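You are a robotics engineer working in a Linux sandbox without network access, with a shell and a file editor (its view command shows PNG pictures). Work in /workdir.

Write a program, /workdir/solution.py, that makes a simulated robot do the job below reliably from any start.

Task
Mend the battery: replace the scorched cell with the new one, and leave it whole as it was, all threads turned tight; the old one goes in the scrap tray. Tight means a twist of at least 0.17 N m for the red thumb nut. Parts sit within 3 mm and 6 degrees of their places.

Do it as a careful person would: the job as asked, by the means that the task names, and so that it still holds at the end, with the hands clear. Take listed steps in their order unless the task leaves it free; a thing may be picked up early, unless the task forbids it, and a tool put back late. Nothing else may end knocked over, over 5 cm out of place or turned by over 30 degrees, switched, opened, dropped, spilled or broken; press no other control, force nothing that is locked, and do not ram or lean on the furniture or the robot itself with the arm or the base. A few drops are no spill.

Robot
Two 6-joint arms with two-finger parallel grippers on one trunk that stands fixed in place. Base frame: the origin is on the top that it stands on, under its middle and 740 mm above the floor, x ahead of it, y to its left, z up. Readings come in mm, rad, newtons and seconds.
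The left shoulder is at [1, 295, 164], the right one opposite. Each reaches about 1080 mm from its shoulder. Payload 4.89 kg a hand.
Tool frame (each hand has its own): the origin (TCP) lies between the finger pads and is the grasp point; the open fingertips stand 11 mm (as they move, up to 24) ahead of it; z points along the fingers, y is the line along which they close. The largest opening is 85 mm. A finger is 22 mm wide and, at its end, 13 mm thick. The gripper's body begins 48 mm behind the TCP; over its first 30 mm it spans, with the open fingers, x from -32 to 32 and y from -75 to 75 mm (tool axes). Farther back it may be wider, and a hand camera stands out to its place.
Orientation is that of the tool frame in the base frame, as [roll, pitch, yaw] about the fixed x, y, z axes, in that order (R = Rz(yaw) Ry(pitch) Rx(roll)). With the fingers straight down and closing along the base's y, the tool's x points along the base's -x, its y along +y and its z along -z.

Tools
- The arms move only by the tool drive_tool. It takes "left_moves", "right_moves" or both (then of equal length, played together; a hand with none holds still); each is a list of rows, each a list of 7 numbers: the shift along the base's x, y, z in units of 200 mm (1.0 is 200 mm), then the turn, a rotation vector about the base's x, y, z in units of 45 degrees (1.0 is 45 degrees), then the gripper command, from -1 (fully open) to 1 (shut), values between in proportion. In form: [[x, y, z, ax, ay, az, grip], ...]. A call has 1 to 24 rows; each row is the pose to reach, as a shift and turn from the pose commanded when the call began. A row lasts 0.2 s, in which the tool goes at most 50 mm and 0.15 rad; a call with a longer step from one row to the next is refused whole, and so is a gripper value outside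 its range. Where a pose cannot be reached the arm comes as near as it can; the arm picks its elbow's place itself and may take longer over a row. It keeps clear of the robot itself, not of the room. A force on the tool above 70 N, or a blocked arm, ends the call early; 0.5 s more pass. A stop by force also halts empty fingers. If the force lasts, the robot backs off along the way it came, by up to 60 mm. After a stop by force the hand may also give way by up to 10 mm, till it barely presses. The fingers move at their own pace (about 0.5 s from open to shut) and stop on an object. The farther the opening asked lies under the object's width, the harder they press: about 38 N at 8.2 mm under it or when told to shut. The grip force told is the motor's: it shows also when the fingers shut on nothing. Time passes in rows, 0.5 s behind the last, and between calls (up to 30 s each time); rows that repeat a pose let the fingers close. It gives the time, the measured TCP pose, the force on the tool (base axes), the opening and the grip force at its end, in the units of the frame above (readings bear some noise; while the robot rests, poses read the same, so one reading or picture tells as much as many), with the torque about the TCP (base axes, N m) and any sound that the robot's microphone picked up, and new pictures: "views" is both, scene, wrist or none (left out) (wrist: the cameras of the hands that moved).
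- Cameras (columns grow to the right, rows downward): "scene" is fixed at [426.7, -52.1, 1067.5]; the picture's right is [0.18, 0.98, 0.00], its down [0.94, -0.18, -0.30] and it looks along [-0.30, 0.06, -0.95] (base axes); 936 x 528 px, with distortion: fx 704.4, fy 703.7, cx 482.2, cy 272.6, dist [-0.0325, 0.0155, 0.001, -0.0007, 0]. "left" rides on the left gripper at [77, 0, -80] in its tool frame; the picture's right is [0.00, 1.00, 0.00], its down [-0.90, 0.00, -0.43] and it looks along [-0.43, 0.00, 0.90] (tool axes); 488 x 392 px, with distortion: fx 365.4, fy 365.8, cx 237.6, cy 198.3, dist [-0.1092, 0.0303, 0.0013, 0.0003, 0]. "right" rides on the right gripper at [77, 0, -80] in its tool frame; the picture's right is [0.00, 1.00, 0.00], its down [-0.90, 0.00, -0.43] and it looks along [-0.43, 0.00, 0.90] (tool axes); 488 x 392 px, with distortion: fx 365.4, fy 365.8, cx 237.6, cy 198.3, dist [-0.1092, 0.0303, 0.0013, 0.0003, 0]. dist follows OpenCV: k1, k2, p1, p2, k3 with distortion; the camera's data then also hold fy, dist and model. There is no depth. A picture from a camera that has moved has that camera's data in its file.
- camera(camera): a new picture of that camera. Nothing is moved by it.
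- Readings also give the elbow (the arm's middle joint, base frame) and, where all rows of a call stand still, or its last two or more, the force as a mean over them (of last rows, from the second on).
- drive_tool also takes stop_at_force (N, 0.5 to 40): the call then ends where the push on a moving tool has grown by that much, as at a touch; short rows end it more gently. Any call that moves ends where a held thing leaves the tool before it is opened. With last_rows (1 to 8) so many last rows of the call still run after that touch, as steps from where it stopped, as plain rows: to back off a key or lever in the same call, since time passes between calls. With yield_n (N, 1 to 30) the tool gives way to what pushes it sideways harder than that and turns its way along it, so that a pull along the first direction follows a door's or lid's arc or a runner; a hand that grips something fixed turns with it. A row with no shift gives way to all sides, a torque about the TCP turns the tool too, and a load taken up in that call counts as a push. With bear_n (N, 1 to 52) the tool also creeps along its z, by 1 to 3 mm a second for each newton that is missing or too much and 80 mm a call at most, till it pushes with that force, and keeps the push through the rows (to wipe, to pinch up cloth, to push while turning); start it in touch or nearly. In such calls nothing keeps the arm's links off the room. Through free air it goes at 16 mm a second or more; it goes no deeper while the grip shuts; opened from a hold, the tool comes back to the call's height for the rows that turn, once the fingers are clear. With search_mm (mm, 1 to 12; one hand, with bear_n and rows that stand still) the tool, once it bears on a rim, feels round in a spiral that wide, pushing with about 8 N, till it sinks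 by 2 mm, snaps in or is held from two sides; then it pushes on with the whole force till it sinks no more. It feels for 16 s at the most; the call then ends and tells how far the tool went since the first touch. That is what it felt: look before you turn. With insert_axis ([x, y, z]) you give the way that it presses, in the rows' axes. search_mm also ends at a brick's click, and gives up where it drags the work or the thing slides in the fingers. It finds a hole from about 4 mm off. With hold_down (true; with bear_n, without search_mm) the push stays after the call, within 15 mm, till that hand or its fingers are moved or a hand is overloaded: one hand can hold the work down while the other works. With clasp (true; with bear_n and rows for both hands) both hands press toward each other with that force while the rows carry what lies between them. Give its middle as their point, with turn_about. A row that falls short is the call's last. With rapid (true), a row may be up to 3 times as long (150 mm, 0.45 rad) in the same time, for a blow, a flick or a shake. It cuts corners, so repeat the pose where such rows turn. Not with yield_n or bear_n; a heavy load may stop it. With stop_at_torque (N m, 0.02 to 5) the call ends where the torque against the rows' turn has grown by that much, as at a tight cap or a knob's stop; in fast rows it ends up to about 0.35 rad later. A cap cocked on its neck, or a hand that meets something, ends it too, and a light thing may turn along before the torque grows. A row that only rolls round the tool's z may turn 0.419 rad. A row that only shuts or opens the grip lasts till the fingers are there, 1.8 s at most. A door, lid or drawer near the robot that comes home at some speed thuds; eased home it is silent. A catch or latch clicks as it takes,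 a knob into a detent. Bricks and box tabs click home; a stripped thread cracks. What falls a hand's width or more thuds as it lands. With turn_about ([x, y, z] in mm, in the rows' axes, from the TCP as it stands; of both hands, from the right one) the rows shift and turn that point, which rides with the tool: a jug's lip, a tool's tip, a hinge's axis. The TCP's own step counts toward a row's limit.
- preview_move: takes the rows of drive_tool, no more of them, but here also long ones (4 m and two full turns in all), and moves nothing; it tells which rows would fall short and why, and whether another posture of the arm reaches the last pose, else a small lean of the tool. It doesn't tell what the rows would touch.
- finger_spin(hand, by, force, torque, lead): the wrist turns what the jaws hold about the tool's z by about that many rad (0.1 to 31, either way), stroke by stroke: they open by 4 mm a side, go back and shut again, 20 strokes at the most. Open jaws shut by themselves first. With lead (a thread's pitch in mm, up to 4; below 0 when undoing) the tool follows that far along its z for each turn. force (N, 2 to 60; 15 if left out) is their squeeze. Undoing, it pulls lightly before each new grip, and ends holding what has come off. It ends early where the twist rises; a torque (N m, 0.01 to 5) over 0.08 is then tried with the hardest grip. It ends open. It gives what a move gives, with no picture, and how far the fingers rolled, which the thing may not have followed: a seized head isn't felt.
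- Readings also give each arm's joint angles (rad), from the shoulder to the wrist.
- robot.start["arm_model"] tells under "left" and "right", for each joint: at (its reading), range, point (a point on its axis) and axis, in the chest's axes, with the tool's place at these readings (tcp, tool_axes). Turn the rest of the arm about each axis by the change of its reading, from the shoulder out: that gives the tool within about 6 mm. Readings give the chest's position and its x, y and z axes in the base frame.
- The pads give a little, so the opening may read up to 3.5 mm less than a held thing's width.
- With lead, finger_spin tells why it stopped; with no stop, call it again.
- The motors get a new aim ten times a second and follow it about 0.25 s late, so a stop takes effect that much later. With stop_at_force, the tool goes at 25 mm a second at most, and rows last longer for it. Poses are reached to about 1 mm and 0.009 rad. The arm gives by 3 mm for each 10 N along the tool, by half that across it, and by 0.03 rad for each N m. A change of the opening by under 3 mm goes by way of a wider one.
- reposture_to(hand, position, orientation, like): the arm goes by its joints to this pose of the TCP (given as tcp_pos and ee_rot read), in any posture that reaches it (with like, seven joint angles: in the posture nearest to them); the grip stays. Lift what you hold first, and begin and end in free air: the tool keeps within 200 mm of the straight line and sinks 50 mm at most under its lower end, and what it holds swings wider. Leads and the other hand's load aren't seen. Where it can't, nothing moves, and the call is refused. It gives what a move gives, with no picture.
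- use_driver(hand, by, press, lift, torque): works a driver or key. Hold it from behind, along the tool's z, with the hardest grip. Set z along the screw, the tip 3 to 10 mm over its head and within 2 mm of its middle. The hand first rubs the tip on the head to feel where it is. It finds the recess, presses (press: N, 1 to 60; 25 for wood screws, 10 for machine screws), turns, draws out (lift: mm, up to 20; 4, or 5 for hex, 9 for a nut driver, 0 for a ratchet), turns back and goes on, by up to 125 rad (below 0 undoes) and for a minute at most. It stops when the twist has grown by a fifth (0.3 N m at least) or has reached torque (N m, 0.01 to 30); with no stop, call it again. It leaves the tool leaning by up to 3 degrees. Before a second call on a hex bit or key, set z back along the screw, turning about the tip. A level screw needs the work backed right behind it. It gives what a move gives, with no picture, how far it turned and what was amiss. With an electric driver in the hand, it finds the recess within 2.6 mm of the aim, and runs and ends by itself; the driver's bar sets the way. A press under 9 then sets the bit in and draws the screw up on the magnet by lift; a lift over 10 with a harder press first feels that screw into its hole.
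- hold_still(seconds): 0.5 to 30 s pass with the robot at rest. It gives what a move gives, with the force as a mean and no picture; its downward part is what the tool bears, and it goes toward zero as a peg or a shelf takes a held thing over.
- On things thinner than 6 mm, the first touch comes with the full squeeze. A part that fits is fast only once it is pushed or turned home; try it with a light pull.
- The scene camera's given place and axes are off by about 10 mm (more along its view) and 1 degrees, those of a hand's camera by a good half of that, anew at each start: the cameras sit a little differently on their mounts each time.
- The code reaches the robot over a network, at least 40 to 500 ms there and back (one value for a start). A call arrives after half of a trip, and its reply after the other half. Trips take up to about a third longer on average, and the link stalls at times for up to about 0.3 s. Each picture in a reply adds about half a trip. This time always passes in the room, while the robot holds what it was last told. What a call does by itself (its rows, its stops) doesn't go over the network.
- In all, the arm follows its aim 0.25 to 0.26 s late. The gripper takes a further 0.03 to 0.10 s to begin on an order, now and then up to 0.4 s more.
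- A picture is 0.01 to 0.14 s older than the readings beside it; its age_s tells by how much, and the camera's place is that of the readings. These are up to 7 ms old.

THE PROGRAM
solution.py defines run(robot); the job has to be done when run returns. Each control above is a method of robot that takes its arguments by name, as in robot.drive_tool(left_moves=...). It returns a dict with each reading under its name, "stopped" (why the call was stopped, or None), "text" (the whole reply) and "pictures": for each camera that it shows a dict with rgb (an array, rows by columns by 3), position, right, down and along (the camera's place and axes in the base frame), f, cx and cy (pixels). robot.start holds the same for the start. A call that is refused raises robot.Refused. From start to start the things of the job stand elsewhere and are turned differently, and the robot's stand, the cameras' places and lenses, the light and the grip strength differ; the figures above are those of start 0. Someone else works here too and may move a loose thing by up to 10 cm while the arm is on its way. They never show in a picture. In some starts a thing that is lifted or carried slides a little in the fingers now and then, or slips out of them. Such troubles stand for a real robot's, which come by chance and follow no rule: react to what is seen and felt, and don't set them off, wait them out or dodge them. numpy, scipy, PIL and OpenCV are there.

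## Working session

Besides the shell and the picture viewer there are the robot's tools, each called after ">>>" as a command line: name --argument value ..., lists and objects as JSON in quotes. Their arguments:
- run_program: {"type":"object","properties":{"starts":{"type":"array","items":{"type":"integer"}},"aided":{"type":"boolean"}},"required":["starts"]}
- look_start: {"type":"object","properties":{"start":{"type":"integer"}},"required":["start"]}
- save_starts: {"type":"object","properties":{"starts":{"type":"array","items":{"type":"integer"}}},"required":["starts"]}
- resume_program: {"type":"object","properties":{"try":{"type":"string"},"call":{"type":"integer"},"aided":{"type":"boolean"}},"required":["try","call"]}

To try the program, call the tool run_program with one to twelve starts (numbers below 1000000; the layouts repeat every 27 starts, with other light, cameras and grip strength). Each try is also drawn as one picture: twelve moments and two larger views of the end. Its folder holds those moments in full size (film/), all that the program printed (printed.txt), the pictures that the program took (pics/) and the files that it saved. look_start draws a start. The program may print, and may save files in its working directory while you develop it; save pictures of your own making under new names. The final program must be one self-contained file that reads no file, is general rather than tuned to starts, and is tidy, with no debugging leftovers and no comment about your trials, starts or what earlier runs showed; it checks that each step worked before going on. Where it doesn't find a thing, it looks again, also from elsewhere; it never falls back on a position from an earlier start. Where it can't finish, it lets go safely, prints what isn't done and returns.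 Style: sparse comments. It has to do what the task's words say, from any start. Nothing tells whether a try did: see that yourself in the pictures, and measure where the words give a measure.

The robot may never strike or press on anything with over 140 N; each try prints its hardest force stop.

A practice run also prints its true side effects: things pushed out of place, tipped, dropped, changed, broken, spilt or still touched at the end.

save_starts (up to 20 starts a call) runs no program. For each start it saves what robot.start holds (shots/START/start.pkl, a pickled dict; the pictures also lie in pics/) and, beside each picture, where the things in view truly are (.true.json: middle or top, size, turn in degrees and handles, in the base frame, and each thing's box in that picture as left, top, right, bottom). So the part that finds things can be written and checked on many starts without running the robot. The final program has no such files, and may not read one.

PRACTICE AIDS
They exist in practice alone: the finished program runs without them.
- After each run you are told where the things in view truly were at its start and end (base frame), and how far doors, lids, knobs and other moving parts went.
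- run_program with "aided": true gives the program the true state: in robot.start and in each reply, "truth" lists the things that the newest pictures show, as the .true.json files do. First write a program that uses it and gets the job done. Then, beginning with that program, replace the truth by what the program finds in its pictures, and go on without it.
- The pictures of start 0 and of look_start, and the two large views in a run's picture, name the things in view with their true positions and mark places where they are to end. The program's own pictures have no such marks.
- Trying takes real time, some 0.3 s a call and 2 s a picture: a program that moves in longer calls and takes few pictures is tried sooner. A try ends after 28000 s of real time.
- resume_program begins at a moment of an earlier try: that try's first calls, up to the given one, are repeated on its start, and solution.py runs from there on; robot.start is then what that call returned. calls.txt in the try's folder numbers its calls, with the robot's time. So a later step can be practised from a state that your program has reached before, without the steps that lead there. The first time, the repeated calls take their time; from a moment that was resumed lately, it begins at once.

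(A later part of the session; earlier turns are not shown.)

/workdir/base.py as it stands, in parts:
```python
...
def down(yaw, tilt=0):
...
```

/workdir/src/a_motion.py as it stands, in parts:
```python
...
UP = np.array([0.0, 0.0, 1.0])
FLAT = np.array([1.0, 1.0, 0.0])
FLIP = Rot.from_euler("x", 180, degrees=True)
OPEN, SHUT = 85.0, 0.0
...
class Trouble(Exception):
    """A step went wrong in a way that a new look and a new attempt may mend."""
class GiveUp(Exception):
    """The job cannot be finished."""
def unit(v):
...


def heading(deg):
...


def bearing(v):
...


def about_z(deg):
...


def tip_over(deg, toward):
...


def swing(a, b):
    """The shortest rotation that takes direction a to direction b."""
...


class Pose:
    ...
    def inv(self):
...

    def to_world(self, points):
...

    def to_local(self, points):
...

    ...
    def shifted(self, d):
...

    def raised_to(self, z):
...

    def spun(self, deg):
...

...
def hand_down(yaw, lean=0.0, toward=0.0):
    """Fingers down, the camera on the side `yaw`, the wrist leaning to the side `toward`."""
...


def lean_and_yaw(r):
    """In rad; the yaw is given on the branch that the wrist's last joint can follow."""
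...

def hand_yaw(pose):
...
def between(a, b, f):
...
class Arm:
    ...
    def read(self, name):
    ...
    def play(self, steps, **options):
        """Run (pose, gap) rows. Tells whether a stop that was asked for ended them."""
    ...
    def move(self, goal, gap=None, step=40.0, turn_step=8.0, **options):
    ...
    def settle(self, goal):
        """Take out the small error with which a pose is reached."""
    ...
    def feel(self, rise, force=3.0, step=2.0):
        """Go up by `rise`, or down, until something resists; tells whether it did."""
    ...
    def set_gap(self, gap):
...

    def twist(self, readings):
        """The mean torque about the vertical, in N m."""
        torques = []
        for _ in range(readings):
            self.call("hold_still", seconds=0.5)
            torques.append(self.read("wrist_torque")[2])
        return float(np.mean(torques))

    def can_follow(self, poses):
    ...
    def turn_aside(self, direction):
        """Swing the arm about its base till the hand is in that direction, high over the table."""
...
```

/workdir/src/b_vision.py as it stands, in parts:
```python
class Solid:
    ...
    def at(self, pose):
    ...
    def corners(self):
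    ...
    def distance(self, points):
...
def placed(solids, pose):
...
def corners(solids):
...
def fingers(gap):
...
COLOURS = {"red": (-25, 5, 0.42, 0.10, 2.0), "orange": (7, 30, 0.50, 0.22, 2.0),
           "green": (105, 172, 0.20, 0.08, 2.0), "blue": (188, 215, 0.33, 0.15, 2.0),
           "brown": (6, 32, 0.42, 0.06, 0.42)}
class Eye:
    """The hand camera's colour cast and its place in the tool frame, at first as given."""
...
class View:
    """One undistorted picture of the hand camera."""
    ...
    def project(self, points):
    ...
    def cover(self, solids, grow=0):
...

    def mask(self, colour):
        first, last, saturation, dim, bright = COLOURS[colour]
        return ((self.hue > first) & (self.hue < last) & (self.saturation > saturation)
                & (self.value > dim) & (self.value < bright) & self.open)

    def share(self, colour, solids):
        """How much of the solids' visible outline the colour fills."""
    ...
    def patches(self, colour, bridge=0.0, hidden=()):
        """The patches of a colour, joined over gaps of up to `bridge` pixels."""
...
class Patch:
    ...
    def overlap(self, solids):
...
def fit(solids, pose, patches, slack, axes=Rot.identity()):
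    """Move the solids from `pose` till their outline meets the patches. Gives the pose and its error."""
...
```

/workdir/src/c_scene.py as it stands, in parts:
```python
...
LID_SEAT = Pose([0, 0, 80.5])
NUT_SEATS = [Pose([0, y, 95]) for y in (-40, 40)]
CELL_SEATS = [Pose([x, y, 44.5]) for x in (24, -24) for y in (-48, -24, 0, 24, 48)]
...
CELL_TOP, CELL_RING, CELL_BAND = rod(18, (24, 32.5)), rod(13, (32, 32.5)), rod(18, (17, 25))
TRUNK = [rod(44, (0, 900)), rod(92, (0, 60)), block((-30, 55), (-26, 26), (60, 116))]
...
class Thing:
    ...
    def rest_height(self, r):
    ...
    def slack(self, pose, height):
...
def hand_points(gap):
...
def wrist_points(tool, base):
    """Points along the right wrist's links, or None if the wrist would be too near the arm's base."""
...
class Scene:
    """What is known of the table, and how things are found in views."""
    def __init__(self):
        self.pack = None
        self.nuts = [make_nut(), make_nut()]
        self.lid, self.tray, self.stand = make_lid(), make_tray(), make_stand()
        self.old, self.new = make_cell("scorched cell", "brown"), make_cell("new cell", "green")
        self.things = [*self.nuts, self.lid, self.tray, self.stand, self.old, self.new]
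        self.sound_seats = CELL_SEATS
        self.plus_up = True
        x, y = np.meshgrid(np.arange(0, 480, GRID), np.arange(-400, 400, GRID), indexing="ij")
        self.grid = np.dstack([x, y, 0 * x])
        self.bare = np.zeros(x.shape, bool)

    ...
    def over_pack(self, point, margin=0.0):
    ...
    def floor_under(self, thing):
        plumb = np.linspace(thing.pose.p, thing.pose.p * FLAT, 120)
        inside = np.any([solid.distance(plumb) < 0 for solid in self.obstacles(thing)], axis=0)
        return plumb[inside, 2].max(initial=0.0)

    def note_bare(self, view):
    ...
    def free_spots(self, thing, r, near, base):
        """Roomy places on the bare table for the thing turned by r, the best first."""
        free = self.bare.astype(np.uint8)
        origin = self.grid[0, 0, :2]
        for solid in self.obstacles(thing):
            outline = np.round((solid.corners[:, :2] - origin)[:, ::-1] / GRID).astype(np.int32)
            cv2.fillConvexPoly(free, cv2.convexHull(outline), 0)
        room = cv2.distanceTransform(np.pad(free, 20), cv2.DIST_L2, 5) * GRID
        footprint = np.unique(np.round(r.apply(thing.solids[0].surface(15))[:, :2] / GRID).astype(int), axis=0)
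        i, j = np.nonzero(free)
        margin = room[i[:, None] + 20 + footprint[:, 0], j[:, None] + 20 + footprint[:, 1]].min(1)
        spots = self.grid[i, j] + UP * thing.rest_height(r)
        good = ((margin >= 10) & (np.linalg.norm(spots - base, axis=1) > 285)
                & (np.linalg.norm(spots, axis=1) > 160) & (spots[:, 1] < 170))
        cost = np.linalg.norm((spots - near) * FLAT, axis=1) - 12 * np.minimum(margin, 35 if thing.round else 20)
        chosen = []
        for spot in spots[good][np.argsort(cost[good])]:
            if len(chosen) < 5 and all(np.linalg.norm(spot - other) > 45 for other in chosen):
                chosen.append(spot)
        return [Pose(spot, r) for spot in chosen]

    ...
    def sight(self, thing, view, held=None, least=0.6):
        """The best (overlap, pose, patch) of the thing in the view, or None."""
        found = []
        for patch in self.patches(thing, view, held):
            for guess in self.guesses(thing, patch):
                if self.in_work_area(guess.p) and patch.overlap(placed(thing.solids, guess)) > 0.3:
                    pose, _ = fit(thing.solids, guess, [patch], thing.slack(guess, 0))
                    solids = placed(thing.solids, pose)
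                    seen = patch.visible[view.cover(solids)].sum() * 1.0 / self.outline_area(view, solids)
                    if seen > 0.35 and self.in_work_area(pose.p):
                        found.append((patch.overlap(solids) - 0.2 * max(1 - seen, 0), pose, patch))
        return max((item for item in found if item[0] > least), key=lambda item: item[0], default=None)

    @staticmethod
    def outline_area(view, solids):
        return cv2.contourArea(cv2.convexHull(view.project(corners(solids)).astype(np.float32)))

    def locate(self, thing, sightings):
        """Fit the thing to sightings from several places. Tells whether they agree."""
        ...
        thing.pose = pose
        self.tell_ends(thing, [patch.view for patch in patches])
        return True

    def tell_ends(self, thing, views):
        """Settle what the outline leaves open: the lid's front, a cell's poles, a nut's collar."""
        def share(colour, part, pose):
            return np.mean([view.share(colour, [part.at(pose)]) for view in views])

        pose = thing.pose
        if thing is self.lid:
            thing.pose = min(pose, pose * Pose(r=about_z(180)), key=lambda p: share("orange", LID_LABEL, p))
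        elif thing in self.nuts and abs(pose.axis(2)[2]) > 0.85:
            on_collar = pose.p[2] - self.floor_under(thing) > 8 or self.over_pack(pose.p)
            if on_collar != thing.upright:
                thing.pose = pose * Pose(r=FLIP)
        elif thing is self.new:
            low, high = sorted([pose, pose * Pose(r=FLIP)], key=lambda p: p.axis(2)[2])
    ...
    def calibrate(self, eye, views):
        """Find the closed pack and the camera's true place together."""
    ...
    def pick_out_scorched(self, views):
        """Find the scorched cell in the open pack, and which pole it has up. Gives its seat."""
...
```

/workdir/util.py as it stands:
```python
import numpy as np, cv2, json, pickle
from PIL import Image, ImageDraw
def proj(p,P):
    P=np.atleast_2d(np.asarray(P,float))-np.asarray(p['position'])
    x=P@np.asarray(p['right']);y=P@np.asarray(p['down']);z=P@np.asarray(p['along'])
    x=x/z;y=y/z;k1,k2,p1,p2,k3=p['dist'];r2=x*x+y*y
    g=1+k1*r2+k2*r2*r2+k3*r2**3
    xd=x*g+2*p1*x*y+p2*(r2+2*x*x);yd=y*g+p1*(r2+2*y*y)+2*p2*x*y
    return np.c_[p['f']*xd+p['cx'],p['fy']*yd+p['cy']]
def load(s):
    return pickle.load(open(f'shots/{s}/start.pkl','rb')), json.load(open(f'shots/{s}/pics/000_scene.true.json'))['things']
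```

View /workdir/v/t.png

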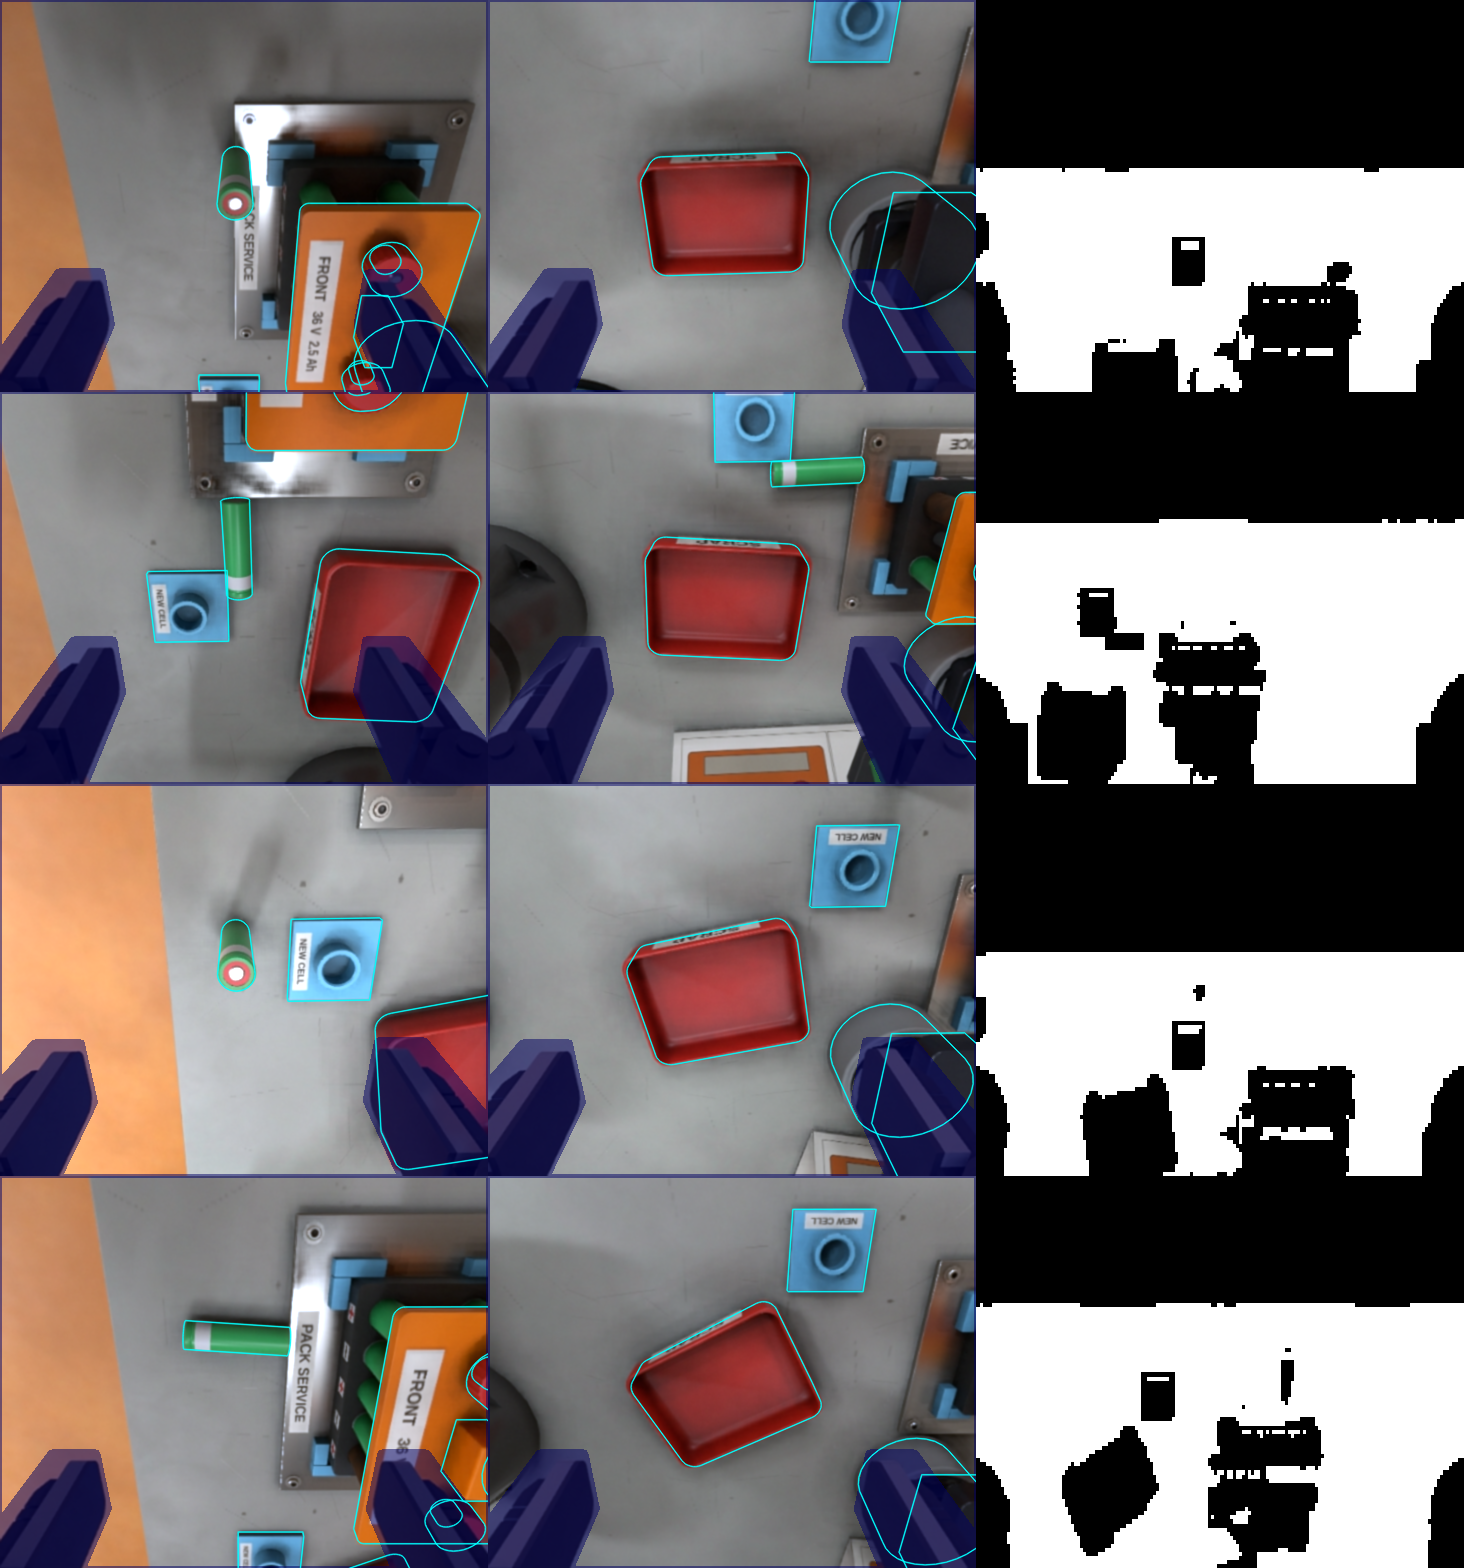

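```bash
cd /workdir; python3 - <<'E'
s=open('src/b_vision.py').read()
s=s.replace('"green": (105, 172, 0.20,','"green": (105, 172, 0.24,')
open('src/b_vision.py','w').write(s)
s=open('src/c_scene.py').read()
s=s.replace('''        self.plus_up = True
        x, y''','''        self.plus_up = True
        self.kept_for_lid = []
        x, y''')
s=s.replace('''        for solid in self.obstacles(thing):
            outline''','''        for solid in self.obstacles(thing) + ([] if thing is self.lid else self.kept_for_lid):
            outline''')
s=s.replace('''        self.tell_ends(thing, [patch.view for patch in patches])
        return True
''','''        self.tell_ends(thing, [patch.view for patch in patches])
        sunk = self.floor_under(thing) + thing.rest_height(thing.pose.r) - thing.pose.p[2]
        if abs(sunk) < 2.5:
            thing.pose, _ = fit(thing.solids, thing.pose.shifted(UP * sunk), patches, thing.slack(pose, 0))
        return True

    def refit(self, thing, view, slack, axes=Rot.identity(), held=None):
        """The thing's pose in the view if it is about where it is thought to be, else None."""
        solids = placed(thing.solids, thing.pose)
        patch = max(self.patches(thing, view, held), key=lambda patch: patch.overlap(solids), default=None)
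        if patch and patch.overlap(solids) > 0.2:
            pose, _ = fit(thing.solids, thing.pose, [patch], slack, axes)
            if patch.overlap(placed(thing.solids, pose)) > 0.6:
                return pose
        return None
''')
s=s.replace('''        plumb = np.linspace(thing.pose.p, thing.pose.p * FLAT, 120)
        inside = np.any([solid.distance(plumb) < 0 for solid in self.obstacles(thing)], axis=0)
''','''        plumb = np.linspace(thing.pose.p, thing.pose.p * FLAT, 400)
        inside = np.any([solid.distance(plumb) < 0 for solid in self.obstacles(thing) if solid.size[0] > 15], axis=0)
''')
s=s.replace('''                    solids = placed(thing.solids, pose)
                    seen = patch.visible[view.cover(solids)].sum() * 1.0 / self.outline_area(view, solids)
''','''                    solids = placed(thing.solids, pose)
                    seen = view.seen_share(solids, patch.visible)
''').replace('''
    @staticmethod
    def outline_area(view, solids):
        return cv2.contourArea(cv2.convexHull(view.project(corners(solids)).astype(np.float32)))
''','')
open('src/c_scene.py','w').write(s)
s=open('src/b_vision.py').read()
s=s.replace('''    def mask(self, colour):''','''    def seen_share(self, solids, visible):
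        """How much of the solids' outline lies in the visible part of the picture."""
        outline = cv2.convexHull(self.project(corners(solids)).astype(np.float32))
        return visible[self.cover(solids)].sum() / cv2.contourArea(outline)

    def mask(self, colour):''')
open('src/b_vision.py','w').write(s)
E
cat > src/d_hand.py <<'E'


TRAVEL_FLOOR = 118.0
HUB = np.array([230.0, -20.0, 0.0])
LEFT_AHEAD, LEFT_OUT = -29.0, 39.0
YAWS = np.arange(-255, 1, 15)
LOOKOUTS = [Pose(p, hand_down(yaw)) for p, yaw in (
    ((260, -150, 330), 0), ((260, 150, 330), 0), ((130, 130, 280), -20), ((70, -170, 280), -20),
    ((120, -160, 260), -100), ((220, 10, 280), -180), ((220, 170, 260), -90), ((220, -130, 260), -250))]


class Hand:
    """The right hand: it looks for things, picks them up and puts them down."""

    def __init__(self, robot):
        self.arm, self.left = Arm(robot, "right"), Arm(robot, "left")
        self.left_side = None
        self.scene = Scene()
        self.eye = self.held = self.hold = self.doubted = None

    def park_left(self, side):
        if side != self.left_side:
            self.left.reply = self.arm.reply
            self.left.turn_aside(side)
            self.left_side = side

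    def shift_left(self):
        self.travel([Pose(HUB + 250 * UP, hand_down(-90))])
        self.park_left(LEFT_OUT if self.left_side == LEFT_AHEAD else LEFT_AHEAD)

    def look(self):
        picture = self.arm.call("camera", camera="right")["pictures"]["right"]
        self.eye = self.eye or Eye(picture, self.arm.pose)
        if self.held:
            self.held.pose = self.arm.pose * self.hold
        return View(self.eye, picture, self.arm.pose, self.arm.gap)

    def clearance(self, tool, gap, obstacles):
        wrist = wrist_points(tool, self.arm.base)
        if wrist is None:
            return -1.0
        points = tool.to_world(hand_points(gap))
        low = points[points[:, 2] < max(135, points[:, 2].min() + 1)]
        room = [points[:, 2].min(), points[:, 0].min() + 110, wrist[:, 2].min() - 75]
        for solid in obstacles:
            room += [solid.distance(points).min()] if solid in TRUNK else [
                solid.distance(low).min(), solid.distance(wrist).min() - 70]
        return min(room)

    def route(self, goal):
        """Poses that lead up, round the trunk and over the goal, or None."""
        start, points = self.arm.pose, hand_points(20)[::5]
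        if self.held:
            points = np.vstack([points, self.hold.to_world(corners(self.held.solids))])
        hang = max(-between(start, goal, f).r.apply(points)[:, 2].min() for f in np.linspace(0, 1, 5))
        ends = [pose.raised_to(TRAVEL_FLOOR + hang) for pose in (start, goal)]
        in_front = [pose.shifted([max(190 - pose.p[0], 0), 0, 0]) for pose in ends]
        at_hub = [Pose(HUB + UP * (pose.p[2] + 40), pose.r) for pose in ends]
        for via in ([], in_front, at_hub):
            poses = [ends[0], *via, ends[1]]
            swept = np.vstack([between(a, b, f).to_world(points)
                               for a, b in zip(poses, poses[1:]) for f in np.linspace(0, 1, 12)])
            if TRUNK[0].distance(swept).min() > 6 and self.arm.can_follow([*poses, goal]):
                return poses
        return None

    def choose(self, goals, gap, but=None):
        """The first goal that is clear and within reach, with the route to it."""
        obstacles = self.scene.obstacles(but or self.held)
        clear = (goal for goal in goals
                 if all(self.clearance(goal.shifted(UP * h), gap, obstacles) > 1 for h in (0, 20, 45)))
        for goal in itertools.islice(clear, 40):
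            route = self.route(goal)
            if route:
                return goal, route
        return None, []

    def travel(self, goals, gap=OPEN, but=None):
        """Go over the first goal that will do, and give it."""
        goal, route = self.choose(goals, gap, but)
        for pose in route:
            keep = self.held or pose is route[0]
            turn = (pose.r * self.arm.pose.r.inv()).magnitude()
            if np.linalg.norm(pose.p - self.arm.pose.p) > 2 or turn > 0.03 or not (keep or gap == self.arm.gap_aim):
                self.arm.move(pose, None if keep else gap)
        return goal

    def vantages(self, thing, used):
        """Poses to look at the thing from, away from the camera places used, the best first."""
        point = thing.pose.p
        height = max(point[2] + 85, 200 if thing is self.scene.tray else 145)
        poses = [Pose(point * FLAT + unit((HUB - point) * FLAT) * aside + UP * (height + 0.6 * aside), hand_down(yaw))
                 for aside in (0, 50, 100) for yaw in YAWS[1::2]]
        obstacles = self.scene.obstacles(thing)
        marks = thing.pose.to_world(thing.solids[0].shape[::9] * 0.7)

        def cost(pose):
            camera = pose * self.eye.mount
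            rays = np.linspace(marks, camera.p, 25)[2:]
            blocked = np.any([solid.distance(rays.reshape(-1, 3)) < 1 for solid in obstacles], axis=0)
            off_axis = np.degrees(np.arccos(unit(camera.to_local(point))[2]))
            return (300 * blocked.reshape(rays.shape[:2]).any(0).mean() + 5 * max(off_axis - 12, 0) + pose.p[2]
                    + 0.25 * abs(hand_yaw(pose) - hand_yaw(self.arm.pose)))

        fresh = [pose for pose in poses if all(np.linalg.norm((pose * self.eye.mount).p - p) > 60 for p in used)]
        return sorted(fresh, key=cost)

    def measure(self, thing):
        """Look closely, from two sides, where the thing is thought to be. Tells whether it is about there."""
        sightings, used = [], []
        while len(used) < 4 and len(used) - len(sightings) < 2 and self.travel(self.vantages(thing, used)):
            view = self.look()
            used.append(view.camera.p)
            sighting = self.scene.sight(thing, view, self.held)
            if sighting:
                thing.pose = sighting[1]
                sightings.append(sighting)
                if len(sightings) > 1 and self.scene.locate(thing, sightings[-2:]):
                    return True
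        return False

    def find(self, thing):
        if thing.pose and self.measure(thing):
            return
        for _ in range(2):
            for lookout in LOOKOUTS:
                thing.pose = None
                sighting = self.travel([lookout]) and self.scene.sight(thing, self.look(), self.held, 0.5)
                if sighting:
                    thing.pose = sighting[1]
                    if self.measure(thing):
                        return
            self.shift_left()
        thing.pose = None
        raise Trouble(f"the {thing.name} was not found")

    def confirm(self, thing):
        """Make sure at the last moment that nobody has moved the thing since it was measured."""
        if self.doubted is not None and np.linalg.norm(self.doubted - thing.pose.p) < 3:
            return
        view = self.look()
        if view.seen_share(placed(thing.solids, thing.pose), view.open) > 0.4:
            pose = self.scene.refit(thing, view, thing.slack(thing.pose, 0), held=self.held)
            if not pose or np.linalg.norm(pose.p - thing.pose.p) > (8 if thing is self.scene.tray else 3.5):
                self.doubted = thing.pose.p
                raise Trouble(f"the {thing.name} is not where it was")

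    def reach_round(self, thing, grasps, gaps, confirm=True):
        """Bring the open fingers round the thing with the first grasp that will do, and give it."""
        for gap in gaps:
            grasp = self.travel(grasps, gap, thing)
            if grasp:
                rise = corners(placed(thing.solids, thing.pose))[:, 2].max() + 8 - grasp.to_world(hand_points(gap))[:, 2].min()
                above = grasp.shifted(UP * rise)
                self.arm.move(above)
                self.arm.settle(above)
                if confirm:
                    self.confirm(thing)
                if not self.arm.move(grasp, step=4, stop_at_force=5):
                    self.arm.settle(grasp)
                elif self.arm.pose.p[2] > grasp.p[2] + 2.5:
                    raise Trouble(f"the fingers met something at the {thing.name}")
                return grasp
        return None

    def grip(self, thing):
        self.arm.set_gap(SHUT)
        if abs(self.arm.gap - thing.width) > 4:
            self.arm.set_gap(max(self.arm.gap, thing.width) + 8)
            raise Trouble(f"the fingers missed the {thing.name}")

    def draw_up(self, thing, hold, rise):
        """Lift the gripped thing gently; if it does not come, put it back. Tells whether it came."""
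        start = self.arm.pose
        stuck = self.arm.feel(4, force=2.0, step=0.8) or self.arm.weight() > 2.2
        if stuck or self.arm.feel(rise - 4, force=4.0, step=4.0):
            self.arm.move(start, step=2, stop_at_force=10)
            return False
        self.held, self.hold, self.arm.least_gap = thing, hold, thing.width - 6
        return True

    def pick(self, thing, grasps, gaps=None, rise=8.0, confirm=True):
        """Tells whether any of the grasps would do."""
        gaps = gaps or (thing.width + 16, thing.width + 9)
        grasp = self.reach_round(thing, grasps, gaps, confirm)
        if grasp:
            self.grip(thing)
            if not self.draw_up(thing, grasp.inv() * thing.pose, rise):
                self.arm.set_gap(gaps[-1])
                raise Trouble(f"the {thing.name} is stuck")
        return bool(grasp)

    def check_hold(self):
        """See how the held thing sits between the pads."""
        view = self.look()
        self.scene.refit(self.held, view, [3, 0, 3, 0, 3, 0], view.tool.r)

    def carry_over(self, targets, gap):
        """Bring the held thing over the first target that will do, and give the tool's pose for it."""
        goal = self.travel((target * self.hold.inv() for target in targets), gap)
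        if not goal:
            raise Trouble(f"no way to put the {self.held.name} down")
        target = goal * self.hold
        self.check_hold()
        return target * self.hold.inv()

    def release(self, gap):
        self.held.pose = self.arm.pose * self.hold
        self.held = self.arm.least_gap = None
        self.arm.set_gap(gap)

    def lower(self, goal, gap):
        self.arm.move(goal.shifted(UP * 14))
        if not self.arm.feel(-22, force=2.5) or self.arm.pose.p[2] > goal.p[2] + 10:
            raise Trouble(f"the {self.held.name} did not come to rest where expected")
        self.release(gap)

    def set_down(self, r=None, spins=(0, 45, -45, 90, -90, 135, -135, 180)):
        """Put the held thing on the bare table, turned by r and by one of the spins."""
        thing, now = self.held, self.arm.pose * self.hold
        r = r or swing(now.axis(2), UP if now.axis(2)[2] > 0.5 else now.axis(2) * FLAT) * now.r
        near = (now.p + self.scene.pack.p) / 2
        spots = (spot for spin in spins for spot in self.scene.free_spots(thing, about_z(spin) * r, near, self.arm.base))
        self.lower(self.carry_over(spots, thing.width + 14), thing.width + 14)

    def standing(self, seat, yaw):
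        """The pose of the held round thing upright on the seat, with the hand at this yaw."""
        now = self.arm.pose * self.hold
        return Pose(seat.p, about_z(yaw - hand_yaw(self.arm.pose)) * swing(now.axis(2), UP) * now.r)

    def insert(self, targets, depth, gap):
        """Feel the held thing down over the last `depth` onto its seat, and let go."""
        for _ in range(3):
            goal = self.carry_over(targets, gap)
            above = goal.shifted(UP * (depth + 6))
            if not self.arm.move(above, step=5, stop_at_force=3):
                self.arm.settle(above)
                self.arm.feel(-depth - 11)
                if self.arm.pose.p[2] > goal.p[2] + 2.5:
                    self.arm.play([(self.arm.pose, SHUT)] * 2, bear_n=8, search_mm=5)
                if self.arm.pose.p[2] < goal.p[2] + 0.4 * depth:
                    return self.release(gap)
            self.back_off()
        raise Trouble(f"the {self.held.name} does not go into its place")

    def back_off(self):
        """Rise out of any contact; what is held fast is let go."""
        if self.arm.feel(28, force=5.0, step=4.0) and self.held:
            self.release(self.held.width + 9)
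            raise Trouble("the held part is caught")

    def recover(self):
        """Get the hand empty and free."""
        if self.held:
            thing, self.arm.least_gap = self.held, None
            self.arm.set_gap(SHUT)
            if self.arm.gap < thing.width - 6:
                self.held, thing.pose = None, Pose(self.arm.pose.p * FLAT + 10 * UP)
            else:
                self.arm.least_gap = thing.width - 6
        self.back_off()
        if self.held:
            self.set_down()
E
cat > src/e_job.py <<'E'


STROKE = 76.0
RISE_PER_STROKE = STROKE / 360
THREAD_LENGTH = 6.2
NUT_GRIP_HEIGHT, NUT_OPEN, NUT_LIGHT_GRIP = 15.0, 32.5, 18.5
SOCKET_OPEN = 27.0
TIGHT_AIM, TIGHT_SURE, TIGHT = 0.24, 0.205, 0.17


def grasp_at(thing, point, r, depth):
    """The tool pose with the point `depth` ahead of the TCP, or less deep if the fingers would touch down."""
    tool = Pose(point - depth * r.apply(UP), r)
    floor = corners(placed(thing.solids, thing.pose))[:, 2].min() + 1.8
    short = floor - tool.to_world(corners(fingers(thing.width)[::2]))[:, 2].min()
    return tool.shifted(-tool.axis(2) * max(short, 0) / -tool.axis(2)[2])


class Job(Hand):
    def __init__(self, robot):
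        super().__init__(robot)
        self.socket = self.socket_yaw = None
        self.socket_shift = 0.0

    def by_turn(self, poses):
        return sorted(poses, key=lambda pose: abs(hand_yaw(pose) - hand_yaw(self.arm.pose)) + abs(hand_yaw(pose) + 100))

    def end_grasps(self, thing, leans=(0,), shift=0.0):
        """Grasps on the upper end of a round thing that stands."""
        axis = thing.pose.axis(2) * np.sign(thing.pose.axis(2)[2])
        is_nut = thing in self.scene.nuts
        for lean in leans:
            point = thing.pose.p + axis * (0 if is_nut else 20)
            depth = NUT_GRIP_HEIGHT if is_nut else 17.5 - lean / 6
            turns = {(yaw, side * lean) for yaw in YAWS for side in (1, -1)}
            grasps = [grasp_at(thing, point, swing(UP, axis) * hand_down(yaw, tilt, yaw), depth) for yaw, tilt in turns]
            yield from self.by_turn(grasp.shifted(grasp.axis(0) * shift) for grasp in grasps)

    def side_grasps(self, thing, leans):
        """Grasps across a round thing that lies, leaning toward its upper end."""
        toward = bearing(thing.pose.axis(2))
        alongs = (-2,) if thing in self.scene.nuts else (0, -10, 10)
        for lean, along, side in itertools.product(leans, alongs, (180, 0)):
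            grasp = grasp_at(thing, thing.pose.p + along * thing.pose.axis(2), hand_down(toward + side, lean, toward), 12)
            if -272 < hand_yaw(grasp) < 25:
                yield grasp
                if not lean:
                    yield grasp.shifted(UP * 5)

    def handle_grasps(self):
        lid = self.scene.lid
        yaw = self.across_pack() - self.scene.pack.yaw
        return [lid.pose * Pose([0, 0, 30.5], hand_down(yaw + turn)) for turn in (0, 180)]

    def across_pack(self):
        """The hand's yaw at which the fingers close along the pack's x."""
        return (self.scene.pack.yaw + 90 + 200) % 180 - 200

    def pick_anyhow(self, thing):
        if abs(thing.pose.axis(2)[2]) > 0.85:
            grasps = list(self.end_grasps(thing, (0, 20, 35, 50)))
        else:
            grasps = list(self.side_grasps(thing, (0, 20, -20, 40, -40)))
        if not self.pick(thing, grasps):
            self.shift_left()
            raise Trouble(f"the {thing.name} is out of reach")

    def restage(self, thing):
        """One step toward having a round thing upright at a handy place."""
        rise = thing.pose.axis(2)[2]
        if rise < 0.85:
            tipping = self.end_grasps(thing, (45,)) if rise < -0.85 else self.side_grasps(thing, (45, 35, 55))
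            if self.pick(thing, list(tipping)):
                r = tip_over(-90, bearing(-self.arm.pose.axis(2))) * thing.pose.r
                axis = r.apply(UP)
                return self.set_down(swing(axis, UP if axis[2] > 0.5 else axis * FLAT) * r)
        self.pick_anyhow(thing)
        if abs(rise) < 0.85:
            return self.set_down(swing(thing.pose.axis(2), heading(30)) * thing.pose.r, (0, -30, 30, -60, 60))
        self.set_down(thing.pose.r)

    def make_handy(self, thing):
        for _ in range(5):
            self.find(thing)
            near_left = np.linalg.norm(thing.pose.p - self.left.base) < 340
            if thing.upright and not near_left and self.choose(
                    self.end_grasps(thing, shift=self.socket_shift), thing.width + 9, thing)[0]:
                return
            self.restage(thing)
        raise Trouble(f"the {thing.name} could not be stood upright")

    def take_upright(self, thing, shift=0.0):
        self.make_handy(thing)
        if not self.pick(thing, list(self.end_grasps(thing, shift=shift))):
            raise Trouble(f"the {thing.name} is out of reach")

    def strokes(self, direction, grip, rise):
        """Twice: open, roll back, grip and turn. The stroke is short, to keep off the lid's handle."""
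        pose, steps = self.arm.pose, []
        for _ in range(2):
            steps += [(pose.spun(-direction * STROKE * f), NUT_OPEN) for f in (0, 0.3, 0.6, 0.9, 1)]
            steps.append((steps[-1][0], grip))
            pose = pose.shifted(UP * rise)
            steps += [(pose.spun(-direction * STROKE * f), grip) for f in (0.75, 0.5, 0.25, 0, 0)]
        self.arm.play(steps)

    def nut_grasp(self, seat, height, direction):
        """The hand's pose on a nut at the end of a stroke."""
        return Pose(seat.p + UP * (height + NUT_GRIP_HEIGHT), hand_down(self.across_pack() + direction * STROKE / 2))

    def unscrew(self, nut, seat):
        height = float(np.clip(nut.pose.p[2] - seat.p[2], 0, THREAD_LENGTH))
        if not self.reach_round(nut, [self.nut_grasp(seat, height, 1)], [NUT_OPEN]):
            raise Trouble("the nut is out of reach")
        for _ in range(9):
            for _ in range(4):
                rise = RISE_PER_STROKE * (height < THREAD_LENGTH)
                self.strokes(1, SHUT, rise)
                height += 2 * rise
            if abs(self.arm.gap - nut.width) > 4:
                break
            if self.draw_up(nut, Pose([0, 0, NUT_GRIP_HEIGHT], FLIP), 16):
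                return
        self.arm.set_gap(NUT_OPEN)
        raise Trouble("the nut does not come off")

    def run_down(self, seat):
        """Turn the nut on with a light grip till it bears. Gives the number of strokes."""
        self.arm.move(self.arm.pose.spun(-STROKE))
        for count in range(2, 40, 2):
            above = self.arm.pose.p[2] - seat.p[2] - NUT_GRIP_HEIGHT
            self.strokes(-1, NUT_LIGHT_GRIP, -RISE_PER_STROKE * (above > 0))
            if self.arm.read("wrist_torque")[2] > 0.05 and self.arm.twist(4) > 0.075:
                break
        self.arm.set_gap(NUT_OPEN)
        return count

    def tighten(self, nut, seat):
        start, twist = self.nut_grasp(seat, 0, 1), 0.0
        for _ in range(5):
            self.arm.move(start)
            self.arm.settle(start)
            self.grip(nut)
            self.arm.move(self.arm.pose.spun(-STROKE), turn_step=3.0, stop_at_torque=TIGHT_AIM)
            twist = self.arm.twist(8)
            self.arm.set_gap(NUT_OPEN)
            if twist > TIGHT_SURE:
                break
        if twist < TIGHT:
            raise Trouble("the nut does not become tight")
        print(f"Nut turned to {twist:.2f} N m.")

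    def is_on(self, thing, seat, height):
        offset = thing.pose.p - seat.p
        return np.linalg.norm(offset * FLAT) < 3.5 and abs(offset[2]) < height and thing.pose.axis(2)[2] > 0.97

    def survey(self, again):
        scene, views = self.scene, []
        self.park_left(LEFT_AHEAD)
        scene.lid.pose = scene.pack = None
        for lookout in LOOKOUTS[::-1] if again else LOOKOUTS:
            if (len(views) < 2 or not scene.lid.pose) and self.travel([lookout]):
                views.append(self.look())
                sighting = scene.sight(scene.lid, views[-1])
                scene.lid.pose = scene.lid.pose or (sighting and sighting[1])
        if not scene.lid.pose:
            raise Trouble("the pack was not found")
        for yaw in (0, -70, -140):
            if self.travel([Pose(scene.lid.pose.p + UP * rise, hand_down(yaw)) for rise in (95, 140)]):
                views.append(self.look())
        scene.calibrate(self.eye, views)
        for thing in (scene.tray, scene.stand, scene.new):
            sightings = [sighting for view in views if (sighting := scene.sight(thing, view))]
            thing.pose = max(sightings, key=lambda sighting: sighting[0])[1] if sightings else None
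        for view in views:
            scene.note_bare(view)
        for spot in scene.free_spots(scene.lid, scene.lid.pose.r, scene.pack.p, self.arm.base)[:1]:
            scene.kept_for_lid = placed(scene.lid.solids, spot)

    def get_new_cell_ready(self, again):
        self.make_handy(self.scene.new)

    def take_nut_off(self, index, again):
        nut, seat = self.scene.nuts[index], self.scene.pack * NUT_SEATS[index]
        if again:
            self.find(nut)
        if self.is_on(nut, seat, 12):
            self.unscrew(nut, seat)
        elif self.scene.over_pack(nut.pose.p, 10):
            self.pick_anyhow(nut)
        else:
            return
        self.set_down()

    def take_lid_off(self, again):
        lid = self.scene.lid
        if again:
            self.find(lid)
            if not self.scene.over_pack(lid.pose.p, 75):
                return
        if not self.pick(lid, self.handle_grasps(), rise=28):
            raise Trouble("the lid's handle is out of reach")
        self.set_down(self.scene.pack.r, (0, 90, -90))

    def inspect_cells(self, again):
        scene, views = self.scene, []
        for yaw in (-30, -120) if again else (-90, 0):
            if self.travel([Pose(scene.pack.p + UP * z, hand_down(yaw)) for z in (160, 200)]):
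                views.append(self.look())
        if not views:
            raise Trouble("the cells cannot be seen")
        self.socket = scene.pack * scene.pick_out_scorched(views)
        obstacles = scene.obstacles(scene.old)

        def merit(choice):
            room = self.clearance(self.socket_grasp(*choice), SOCKET_OPEN, obstacles)
            return min(room, 3) - 0.1 * abs(choice[1]) - 0.005 * abs(choice[0] + 100)

        self.socket_yaw, self.socket_shift = max(itertools.product(range(-250, 1, 5), (0, -2, 2, -4, 4)), key=merit)

    def socket_grasp(self, yaw, shift):
        return Pose(self.socket.p + 37.5 * UP + shift * heading(yaw), hand_down(yaw))

    def in_tray(self):
        return self.scene.tray.solids[0].at(self.scene.tray.pose).distance([self.scene.old.pose.p * FLAT + 10 * UP])[0] < -5

    def tray_spots(self):
        """Poses of the held cell in the tray: in the middle if the arm can, else off it or leaning."""
        old, tray, now = self.scene.old, self.scene.tray, self.arm.pose * self.hold
        lies = abs(now.axis(2)[2]) < 0.85
        spins = [bearing(tray.pose.axis(1)) - bearing(now.axis(2)) + turn for turn in (0, 180)] if lies else [
            yaw - hand_yaw(self.arm.pose) for yaw in (-90, -30, -150)]
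        offsets = sorted(itertools.product((0, -20, 20), (0, -20, 20)), key=lambda xy: abs(xy[0]) + abs(xy[1]))
        for lean, offset, spin in itertools.product((0, 12, 24), offsets[:5] if lies else offsets, spins):
            r = tip_over(lean, bearing(HUB - tray.pose.p) + 35) * about_z(spin) * now.r
            yield Pose(tray.pose.to_world([*offset, 0]) * FLAT + UP * (4 + old.rest_height(r)), r)

    def scrap_old_cell(self, again):
        old, tray = self.scene.old, self.scene.tray
        self.travel([Pose(HUB + 200 * UP, hand_down(-45))])
        self.park_left(LEFT_OUT)
        self.find(tray)
        if again and not (old.pose and self.is_on(old, self.socket, 3)):
            try:
                self.find(old)
            except Trouble:
                old.pose = self.socket
        if self.in_tray():
            return
        if self.is_on(old, self.socket, 10):
            old.pose = self.socket
            grasp = self.socket_grasp(self.socket_yaw, self.socket_shift)
            if not self.pick(old, [grasp], [SOCKET_OPEN], rise=24, confirm=False):
                raise Trouble("the scorched cell is out of reach")
        else:
            self.pick_anyhow(old)
        goal = self.carry_over(self.tray_spots(), old.width + 12)
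        self.confirm(tray)
        self.lower(goal, old.width + 12)
        if self.measure(old) and not self.in_tray():
            raise Trouble("the scorched cell is not in the tray")

    def socket_is_filled(self):
        if not self.travel([Pose(self.socket.p + UP * 105, hand_down(yaw)) for yaw in (0, -30, -60, -90)]):
            raise Trouble("the socket cannot be seen")
        view = self.look()
        green, ring = view.share("green", [CELL_TOP.at(self.socket)]), view.share("red", [CELL_RING.at(self.socket)])
        return green > 0.25 and (ring > 0.25) == self.scene.plus_up

    def put_new_cell_in(self, again):
        new = self.scene.new
        if not (again and self.socket_is_filled()):
            self.take_upright(new, self.socket_shift)
            self.insert([self.standing(self.socket, self.socket_yaw)], 16, SOCKET_OPEN)
            if not self.socket_is_filled():
                raise Trouble("the new cell does not sit in its socket")
        new.pose = self.socket

    def put_lid_on(self, again):
        lid, seat = self.scene.lid, self.scene.pack * LID_SEAT
        self.find(lid)
        if not self.lid_is_on():
            if not self.pick(lid, self.handle_grasps(), rise=28 if self.scene.over_pack(lid.pose.p) else 8):
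                self.shift_left()
                raise Trouble("the lid's handle is out of reach")
            self.insert([seat], 24, lid.width + 16)
            if not (self.measure(lid) and self.lid_is_on()):
                raise Trouble("the lid does not sit on the pack")

    def lid_is_on(self):
        lid = self.scene.lid
        return self.is_on(lid, self.scene.pack * LID_SEAT, 2.5) and lid.pose.axis(0) @ self.scene.pack.axis(0) > 0.99

    def seat_of(self, index):
        return self.scene.pack * NUT_SEATS[index]

    def put_nut_on(self, index, again):
        nut, seat = self.scene.nuts[index], self.seat_of(index)
        if again:
            self.find(nut)
            if self.is_on(nut, seat, 2):
                return self.retighten(index, False)
            if self.is_on(nut, seat, 12):
                self.unscrew(nut, seat)
                self.set_down()
        self.take_upright(nut)
        on_thread = seat.shifted(UP * THREAD_LENGTH)
        self.insert([self.standing(on_thread, self.across_pack() + STROKE / 2)], 11, NUT_OPEN)
        count = self.run_down(seat)
        if count * RISE_PER_STROKE < THREAD_LENGTH - 1 and not (self.measure(nut) and self.is_on(nut, seat, 2)):
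            raise Trouble("the nut jams before it is down")
        self.retighten(index, False)

    def retighten(self, index, again):
        nut, seat = self.scene.nuts[index], self.seat_of(index)
        nut.pose = seat
        if np.linalg.norm(self.arm.pose.p - seat.p) > 25 and not self.reach_round(
                nut, [self.nut_grasp(seat, 0, 1)], [NUT_OPEN], confirm=False):
            raise Trouble("the nut is out of reach")
        self.tighten(nut, seat)

    def withdraw(self, again):
        if not self.travel([Pose(HUB + [40, -60, 300], hand_down(-90))]):
            raise Trouble("the hand cannot withdraw")

    def steps(self):
        partial = functools.partial
        return [("find the pack", self.survey),
                ("get the new cell ready", self.get_new_cell_ready),
                ("take the first nut off", partial(self.take_nut_off, 0)),
                ("take the second nut off", partial(self.take_nut_off, 1)),
                ("take the lid off", self.take_lid_off),
                ("find the scorched cell", self.inspect_cells),
                ("put the scorched cell in the scrap tray", self.scrap_old_cell),
                ("put the new cell in", self.put_new_cell_in),
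                ("put the lid on", self.put_lid_on),
                ("screw the first nut tight", partial(self.put_nut_on, 0)),
                ("screw the second nut tight", partial(self.put_nut_on, 1)),
                ("check the first nut again", partial(self.retighten, 0)),
                ("withdraw the hand", self.withdraw)]

    def attempt(self, step):
        for count in range(6):
            try:
                if count:
                    self.recover()
                return step(count > 0)
            except Trouble as trouble:
                print(f"Trouble: {trouble}.")
        raise GiveUp("the step failed again and again")

    def let_go(self):
        self.arm.calls = 0
        for action in (self.recover, functools.partial(self.withdraw, False)):
            try:
                action()
            except (Trouble, GiveUp) as trouble:
                print(f"Trouble: {trouble}.")


def run(robot):
    job = Job(robot)
    steps = job.steps()
    for index, (name, step) in enumerate(steps):
        try:
            job.attempt(step)
        except GiveUp as reason:
            job.let_go()
            print(f"Stopped, as {reason}. Not done: {'; '.join(name for name, _ in steps[index:])}.")
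            return
        print(f"Done: {name}.")
E
python3 - <<'E'
s=open('/workdir/src/a_motion.py').read()
s=s.replace('''    def twist(self, readings):''','''    def weight(self):
        self.call("hold_still", seconds=1.0)
        return -self.read("contact_force")[2]

    def twist(self, readings):''')
open('/workdir/src/a_motion.py','w').write(s)
E
cat > src/z_dev.py <<'E'


# ---------------------------------------------------------------- dev hooks
import pickle, time
np.set_printoptions(precision=1, suppress=True, linewidth=200)
_log = open('log.txt', 'w'); _meta = []; _state = {'truth': [], 'n': 0, 't': 0, 't0': None}
def L(*a): print('%6.1f' % _state['t'], *a, file=_log, flush=True)
def _ps(p): return 'None' if p is None else '%s z%s yaw %.0f' % (p.p, np.array2string(p.axis(2), precision=2), p.yaw)
def _truth(name):
    key = {'nut': 'nut', 'lid': 'lid', 'new cell': 'new', 'scorched cell': 'scorched', 'scrap tray': 'tray'}.get(name, '??')
    return [(t.get('centre') or t.get('top'), t.get('yaw'), t.get('tilt')) for t in _state['truth'] if key in t['name'] and 'goal' not in t['name']]
_call = Arm.call
def call(self, name, **args):
    r = _call(self, name, **args); _state['n'] += 1; _state['t'] = r.get('time_s', _state['t'])
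    if _state['t0'] is None: _state['t0'] = _state['t']
    if r.get('truth') is not None and name == 'camera': _state['truth'] = r['truth']
    opts = {k: v for k, v in args.items() if 'moves' not in k}
    if name == 'preview_move':
        if 'fall short' in r['text']: L(_state['n'], 'preview', r['text'][:200].replace('\n', ' '))
    else:
        known = ('left_', 'right_', 'chest', 'time_s', 'right joints', 'left joints', 'stopped in', 'Picture', 'picture')
        extra = [x[:160] for x in r['text'].split('\n') if x and not x.startswith(known)]
        L(_state['n'], self.hand[0], name[:5], opts or '', self.pose.p, 'yaw %.0f' % hand_yaw(self.pose), 'lean %.1f' % np.degrees(np.linalg.norm(lean_and_yaw(self.pose.r)[:3])),
          'gap %.1f' % self.gap, 'F', self.read('contact_force'), 'Tz %.2f' % self.read('wrist_torque')[2], (r['stopped'] or '')[:260], *(extra if name != 'camera' else []))
    if name == 'camera':
        p = {k: v for k, v in r['pictures']['right'].items() if k != 'rgb'}
        p.update(n=_state['n'], tcp=self.read('tcp_pos'), rot=self.read('ee_rot'), gap=self.gap, truth=r.get('truth')); _meta.append(p)
        pickle.dump(_meta, open('meta.pkl', 'wb'))
    if _state['t'] - _state['t0'] > DEV_TIME: raise SystemExit('dev time budget')
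    return r
Arm.call = call
def _wrap(cls, name, fmt):
    f = getattr(cls, name)
    def g(self, *a, **k):
        r = f(self, *a, **k); L('   >', name, fmt(self, r, *a, **k)); return r
    setattr(cls, name, g)
_wrap(Scene, 'sight', lambda s, r, th, *a, **k: (th.name, r and ('%.2f' % r[0], _ps(r[1]))))
_wrap(Scene, 'locate', lambda s, r, th, *a: (th.name, r, _ps(th.pose), 'TRUE', _truth(th.name)))
_wrap(Scene, 'refit', lambda s, r, th, v, *a, **k: (th.name, _ps(r), 'was', _ps(th.pose), 'tool-d', r and str(v.tool.to_local(r.p) - v.tool.to_local(th.pose.p)), 'TRUE', _truth(th.name)))
_wrap(Scene, 'calibrate', lambda s, r, eye, v: (_ps(s.pack), str(eye.mount.p), _truth('lid')))
_wrap(Job, 'inspect_cells', lambda s, r, a: (_ps(s.socket), s.socket_yaw, s.socket_shift, s.scene.plus_up))
_wrap(Job, 'socket_is_filled', lambda s, r: r)
_wrap(Job, 'run_down', lambda s, r, a: r)
_print = print
def print(*a, **k):
    _print(*a, **k)
    if 'file' not in k: L('#####', *a)
_attempt = Job.attempt
def attempt(self, step):
    r = _attempt(self, step)
    pickle.dump({k: v for k, v in self.__dict__.items() if k not in ('arm', 'left')}, open('state_%d.pkl' % _state['n'], 'wb')) if False else None
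    return r
Job.attempt = attempt
DEV_TIME = 1200
E
cat > build.sh <<'E'
#!/bin/bash
# build.sh [dev] [extra file]
cd /workdir; cat src/[a-y]_*.py > solution.py
if [ "$1" = dev ]; then cat src/z_dev.py >> solution.py; [ -n "$2" ] && cat $2 >> solution.py; fi
python3 -m py_compile solution.py && wc -l solution.py
E
chmod +x build.sh; ./build.sh dev
cat > /tmp/t3.py <<'E'
import sys; sys.path.insert(0,'/workdir')
from dev import *
from util import load
class R: 
    start=load(0)[0]
j=Job(R()); S=j.scene; S.pack=Pose([130,-80,0]); S.lid.pose=S.pack*LID_SEAT
for n,s in zip(S.nuts,NUT_SEATS): n.pose=S.pack*s
print(j.across_pack())
for i in (0,1):
  for d in (1,-1):
    g=j.nut_grasp(j.seat_of(i),0,d); print(i,d,hand_yaw(g),[round(j.clearance(g.shifted(UP*h),32.5,S.obstacles(S.nuts[i])),1) for h in (0,20,45)])
print([j.clearance(g,30,S.obstacles(S.lid)) for g in j.handle_grasps()])
S.lid.pose=None
for n in S.nuts: n.pose=None
seat=CELL_SEATS[4]; j.socket=S.pack*seat; S.sound_seats=[s for s in CELL_SEATS if s is not seat]; ob=S.obstacles()
t=time.time()
for yaw in (-150,-140,-135,-130,-125,-120,-115,-60,-50,-40,-30): print(yaw,[round(j.clearance(j.socket_grasp(yaw,sh),27,ob),1) for sh in (-6,-4,-2,0,2,4,6)])
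print(time.time()-t)
E
python3 /tmp/t3.py
```

```text
1391 solution.py
-90.0
0 1 -52.0 [np.float64(2.7), np.float64(5.2), np.float64(28.0)]
0 -1 -128.0 [np.float64(2.7), np.float64(5.2), np.float64(28.0)]
1 1 -52.0 [np.float64(2.7), np.float64(5.2), np.float64(28.0)]
1 -1 -128.0 [np.float64(2.7), np.float64(5.2), np.float64(28.0)]
[np.float64(10.493749999999991), np.float64(10.493749999999991)]
-150 [np.float64(-2.0), np.float64(-4.0), np.float64(-6.0), np.float64(-7.9), np.float64(-7.9), np.float64(-8.4), np.float64(-8.3)]
-140 [np.float64(1.4), np.float64(-0.6), np.float64(-2.6), np.float64(-4.6), np.float64(-6.6), np.float64(-8.5), np.float64(-7.8)]
-135 [np.float64(3.0), np.float64(1.0), np.float64(-1.0), np.float64(-3.0), np.float64(-4.9), np.float64(-6.8), np.float64(-8.1)]
-130 [np.float64(4.4), np.float64(2.4), np.float64(0.4), np.float64(-1.6), np.float64(-3.6), np.float64(-5.5), np.float64(-7.5)]
-125 [np.float64(5.7), np.float64(3.7), np.float64(1.7), np.float64(-0.3), np.float64(-2.3), np.float64(-4.3), np.float64(-6.3)]
-120 [np.float64(6.9), np.float64(4.9), np.float64(2.9), np.float64(0.9), np.float64(-1.1), np.float64(-3.0), np.float64(-4.9)]
-115 [np.float64(7.4), np.float64(5.4), np.float64(3.4), np.float64(1.4), np.float64(-0.6), np.float64(-2.6), np.float64(-4.5)]
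-60 [np.float64(-3.7), np.float64(-3.6), np.float64(-4.1), np.float64(-4.0), np.float64(-3.5), np.float64(-3.8), np.float64(-4.9)]
-50 [np.float64(-4.3), np.float64(-4.6), np.float64(-4.0), np.float64(-3.9), np.float64(-4.5), np.float64(-5.5), np.float64(-7.5)]
-40 [np.float64(-4.0), np.float64(-4.0), np.float64(-4.6), np.float64(-4.6), np.float64(-6.6), np.float64(-8.5), np.float64(-7.8)]
-30 [np.float64(-4.7), np.float64(-4.0), np.float64(-6.0), np.float64(-7.9), np.float64(-7.9), np.float64(-8.4), np.float64(-8.3)]
0.6086862087249756
```

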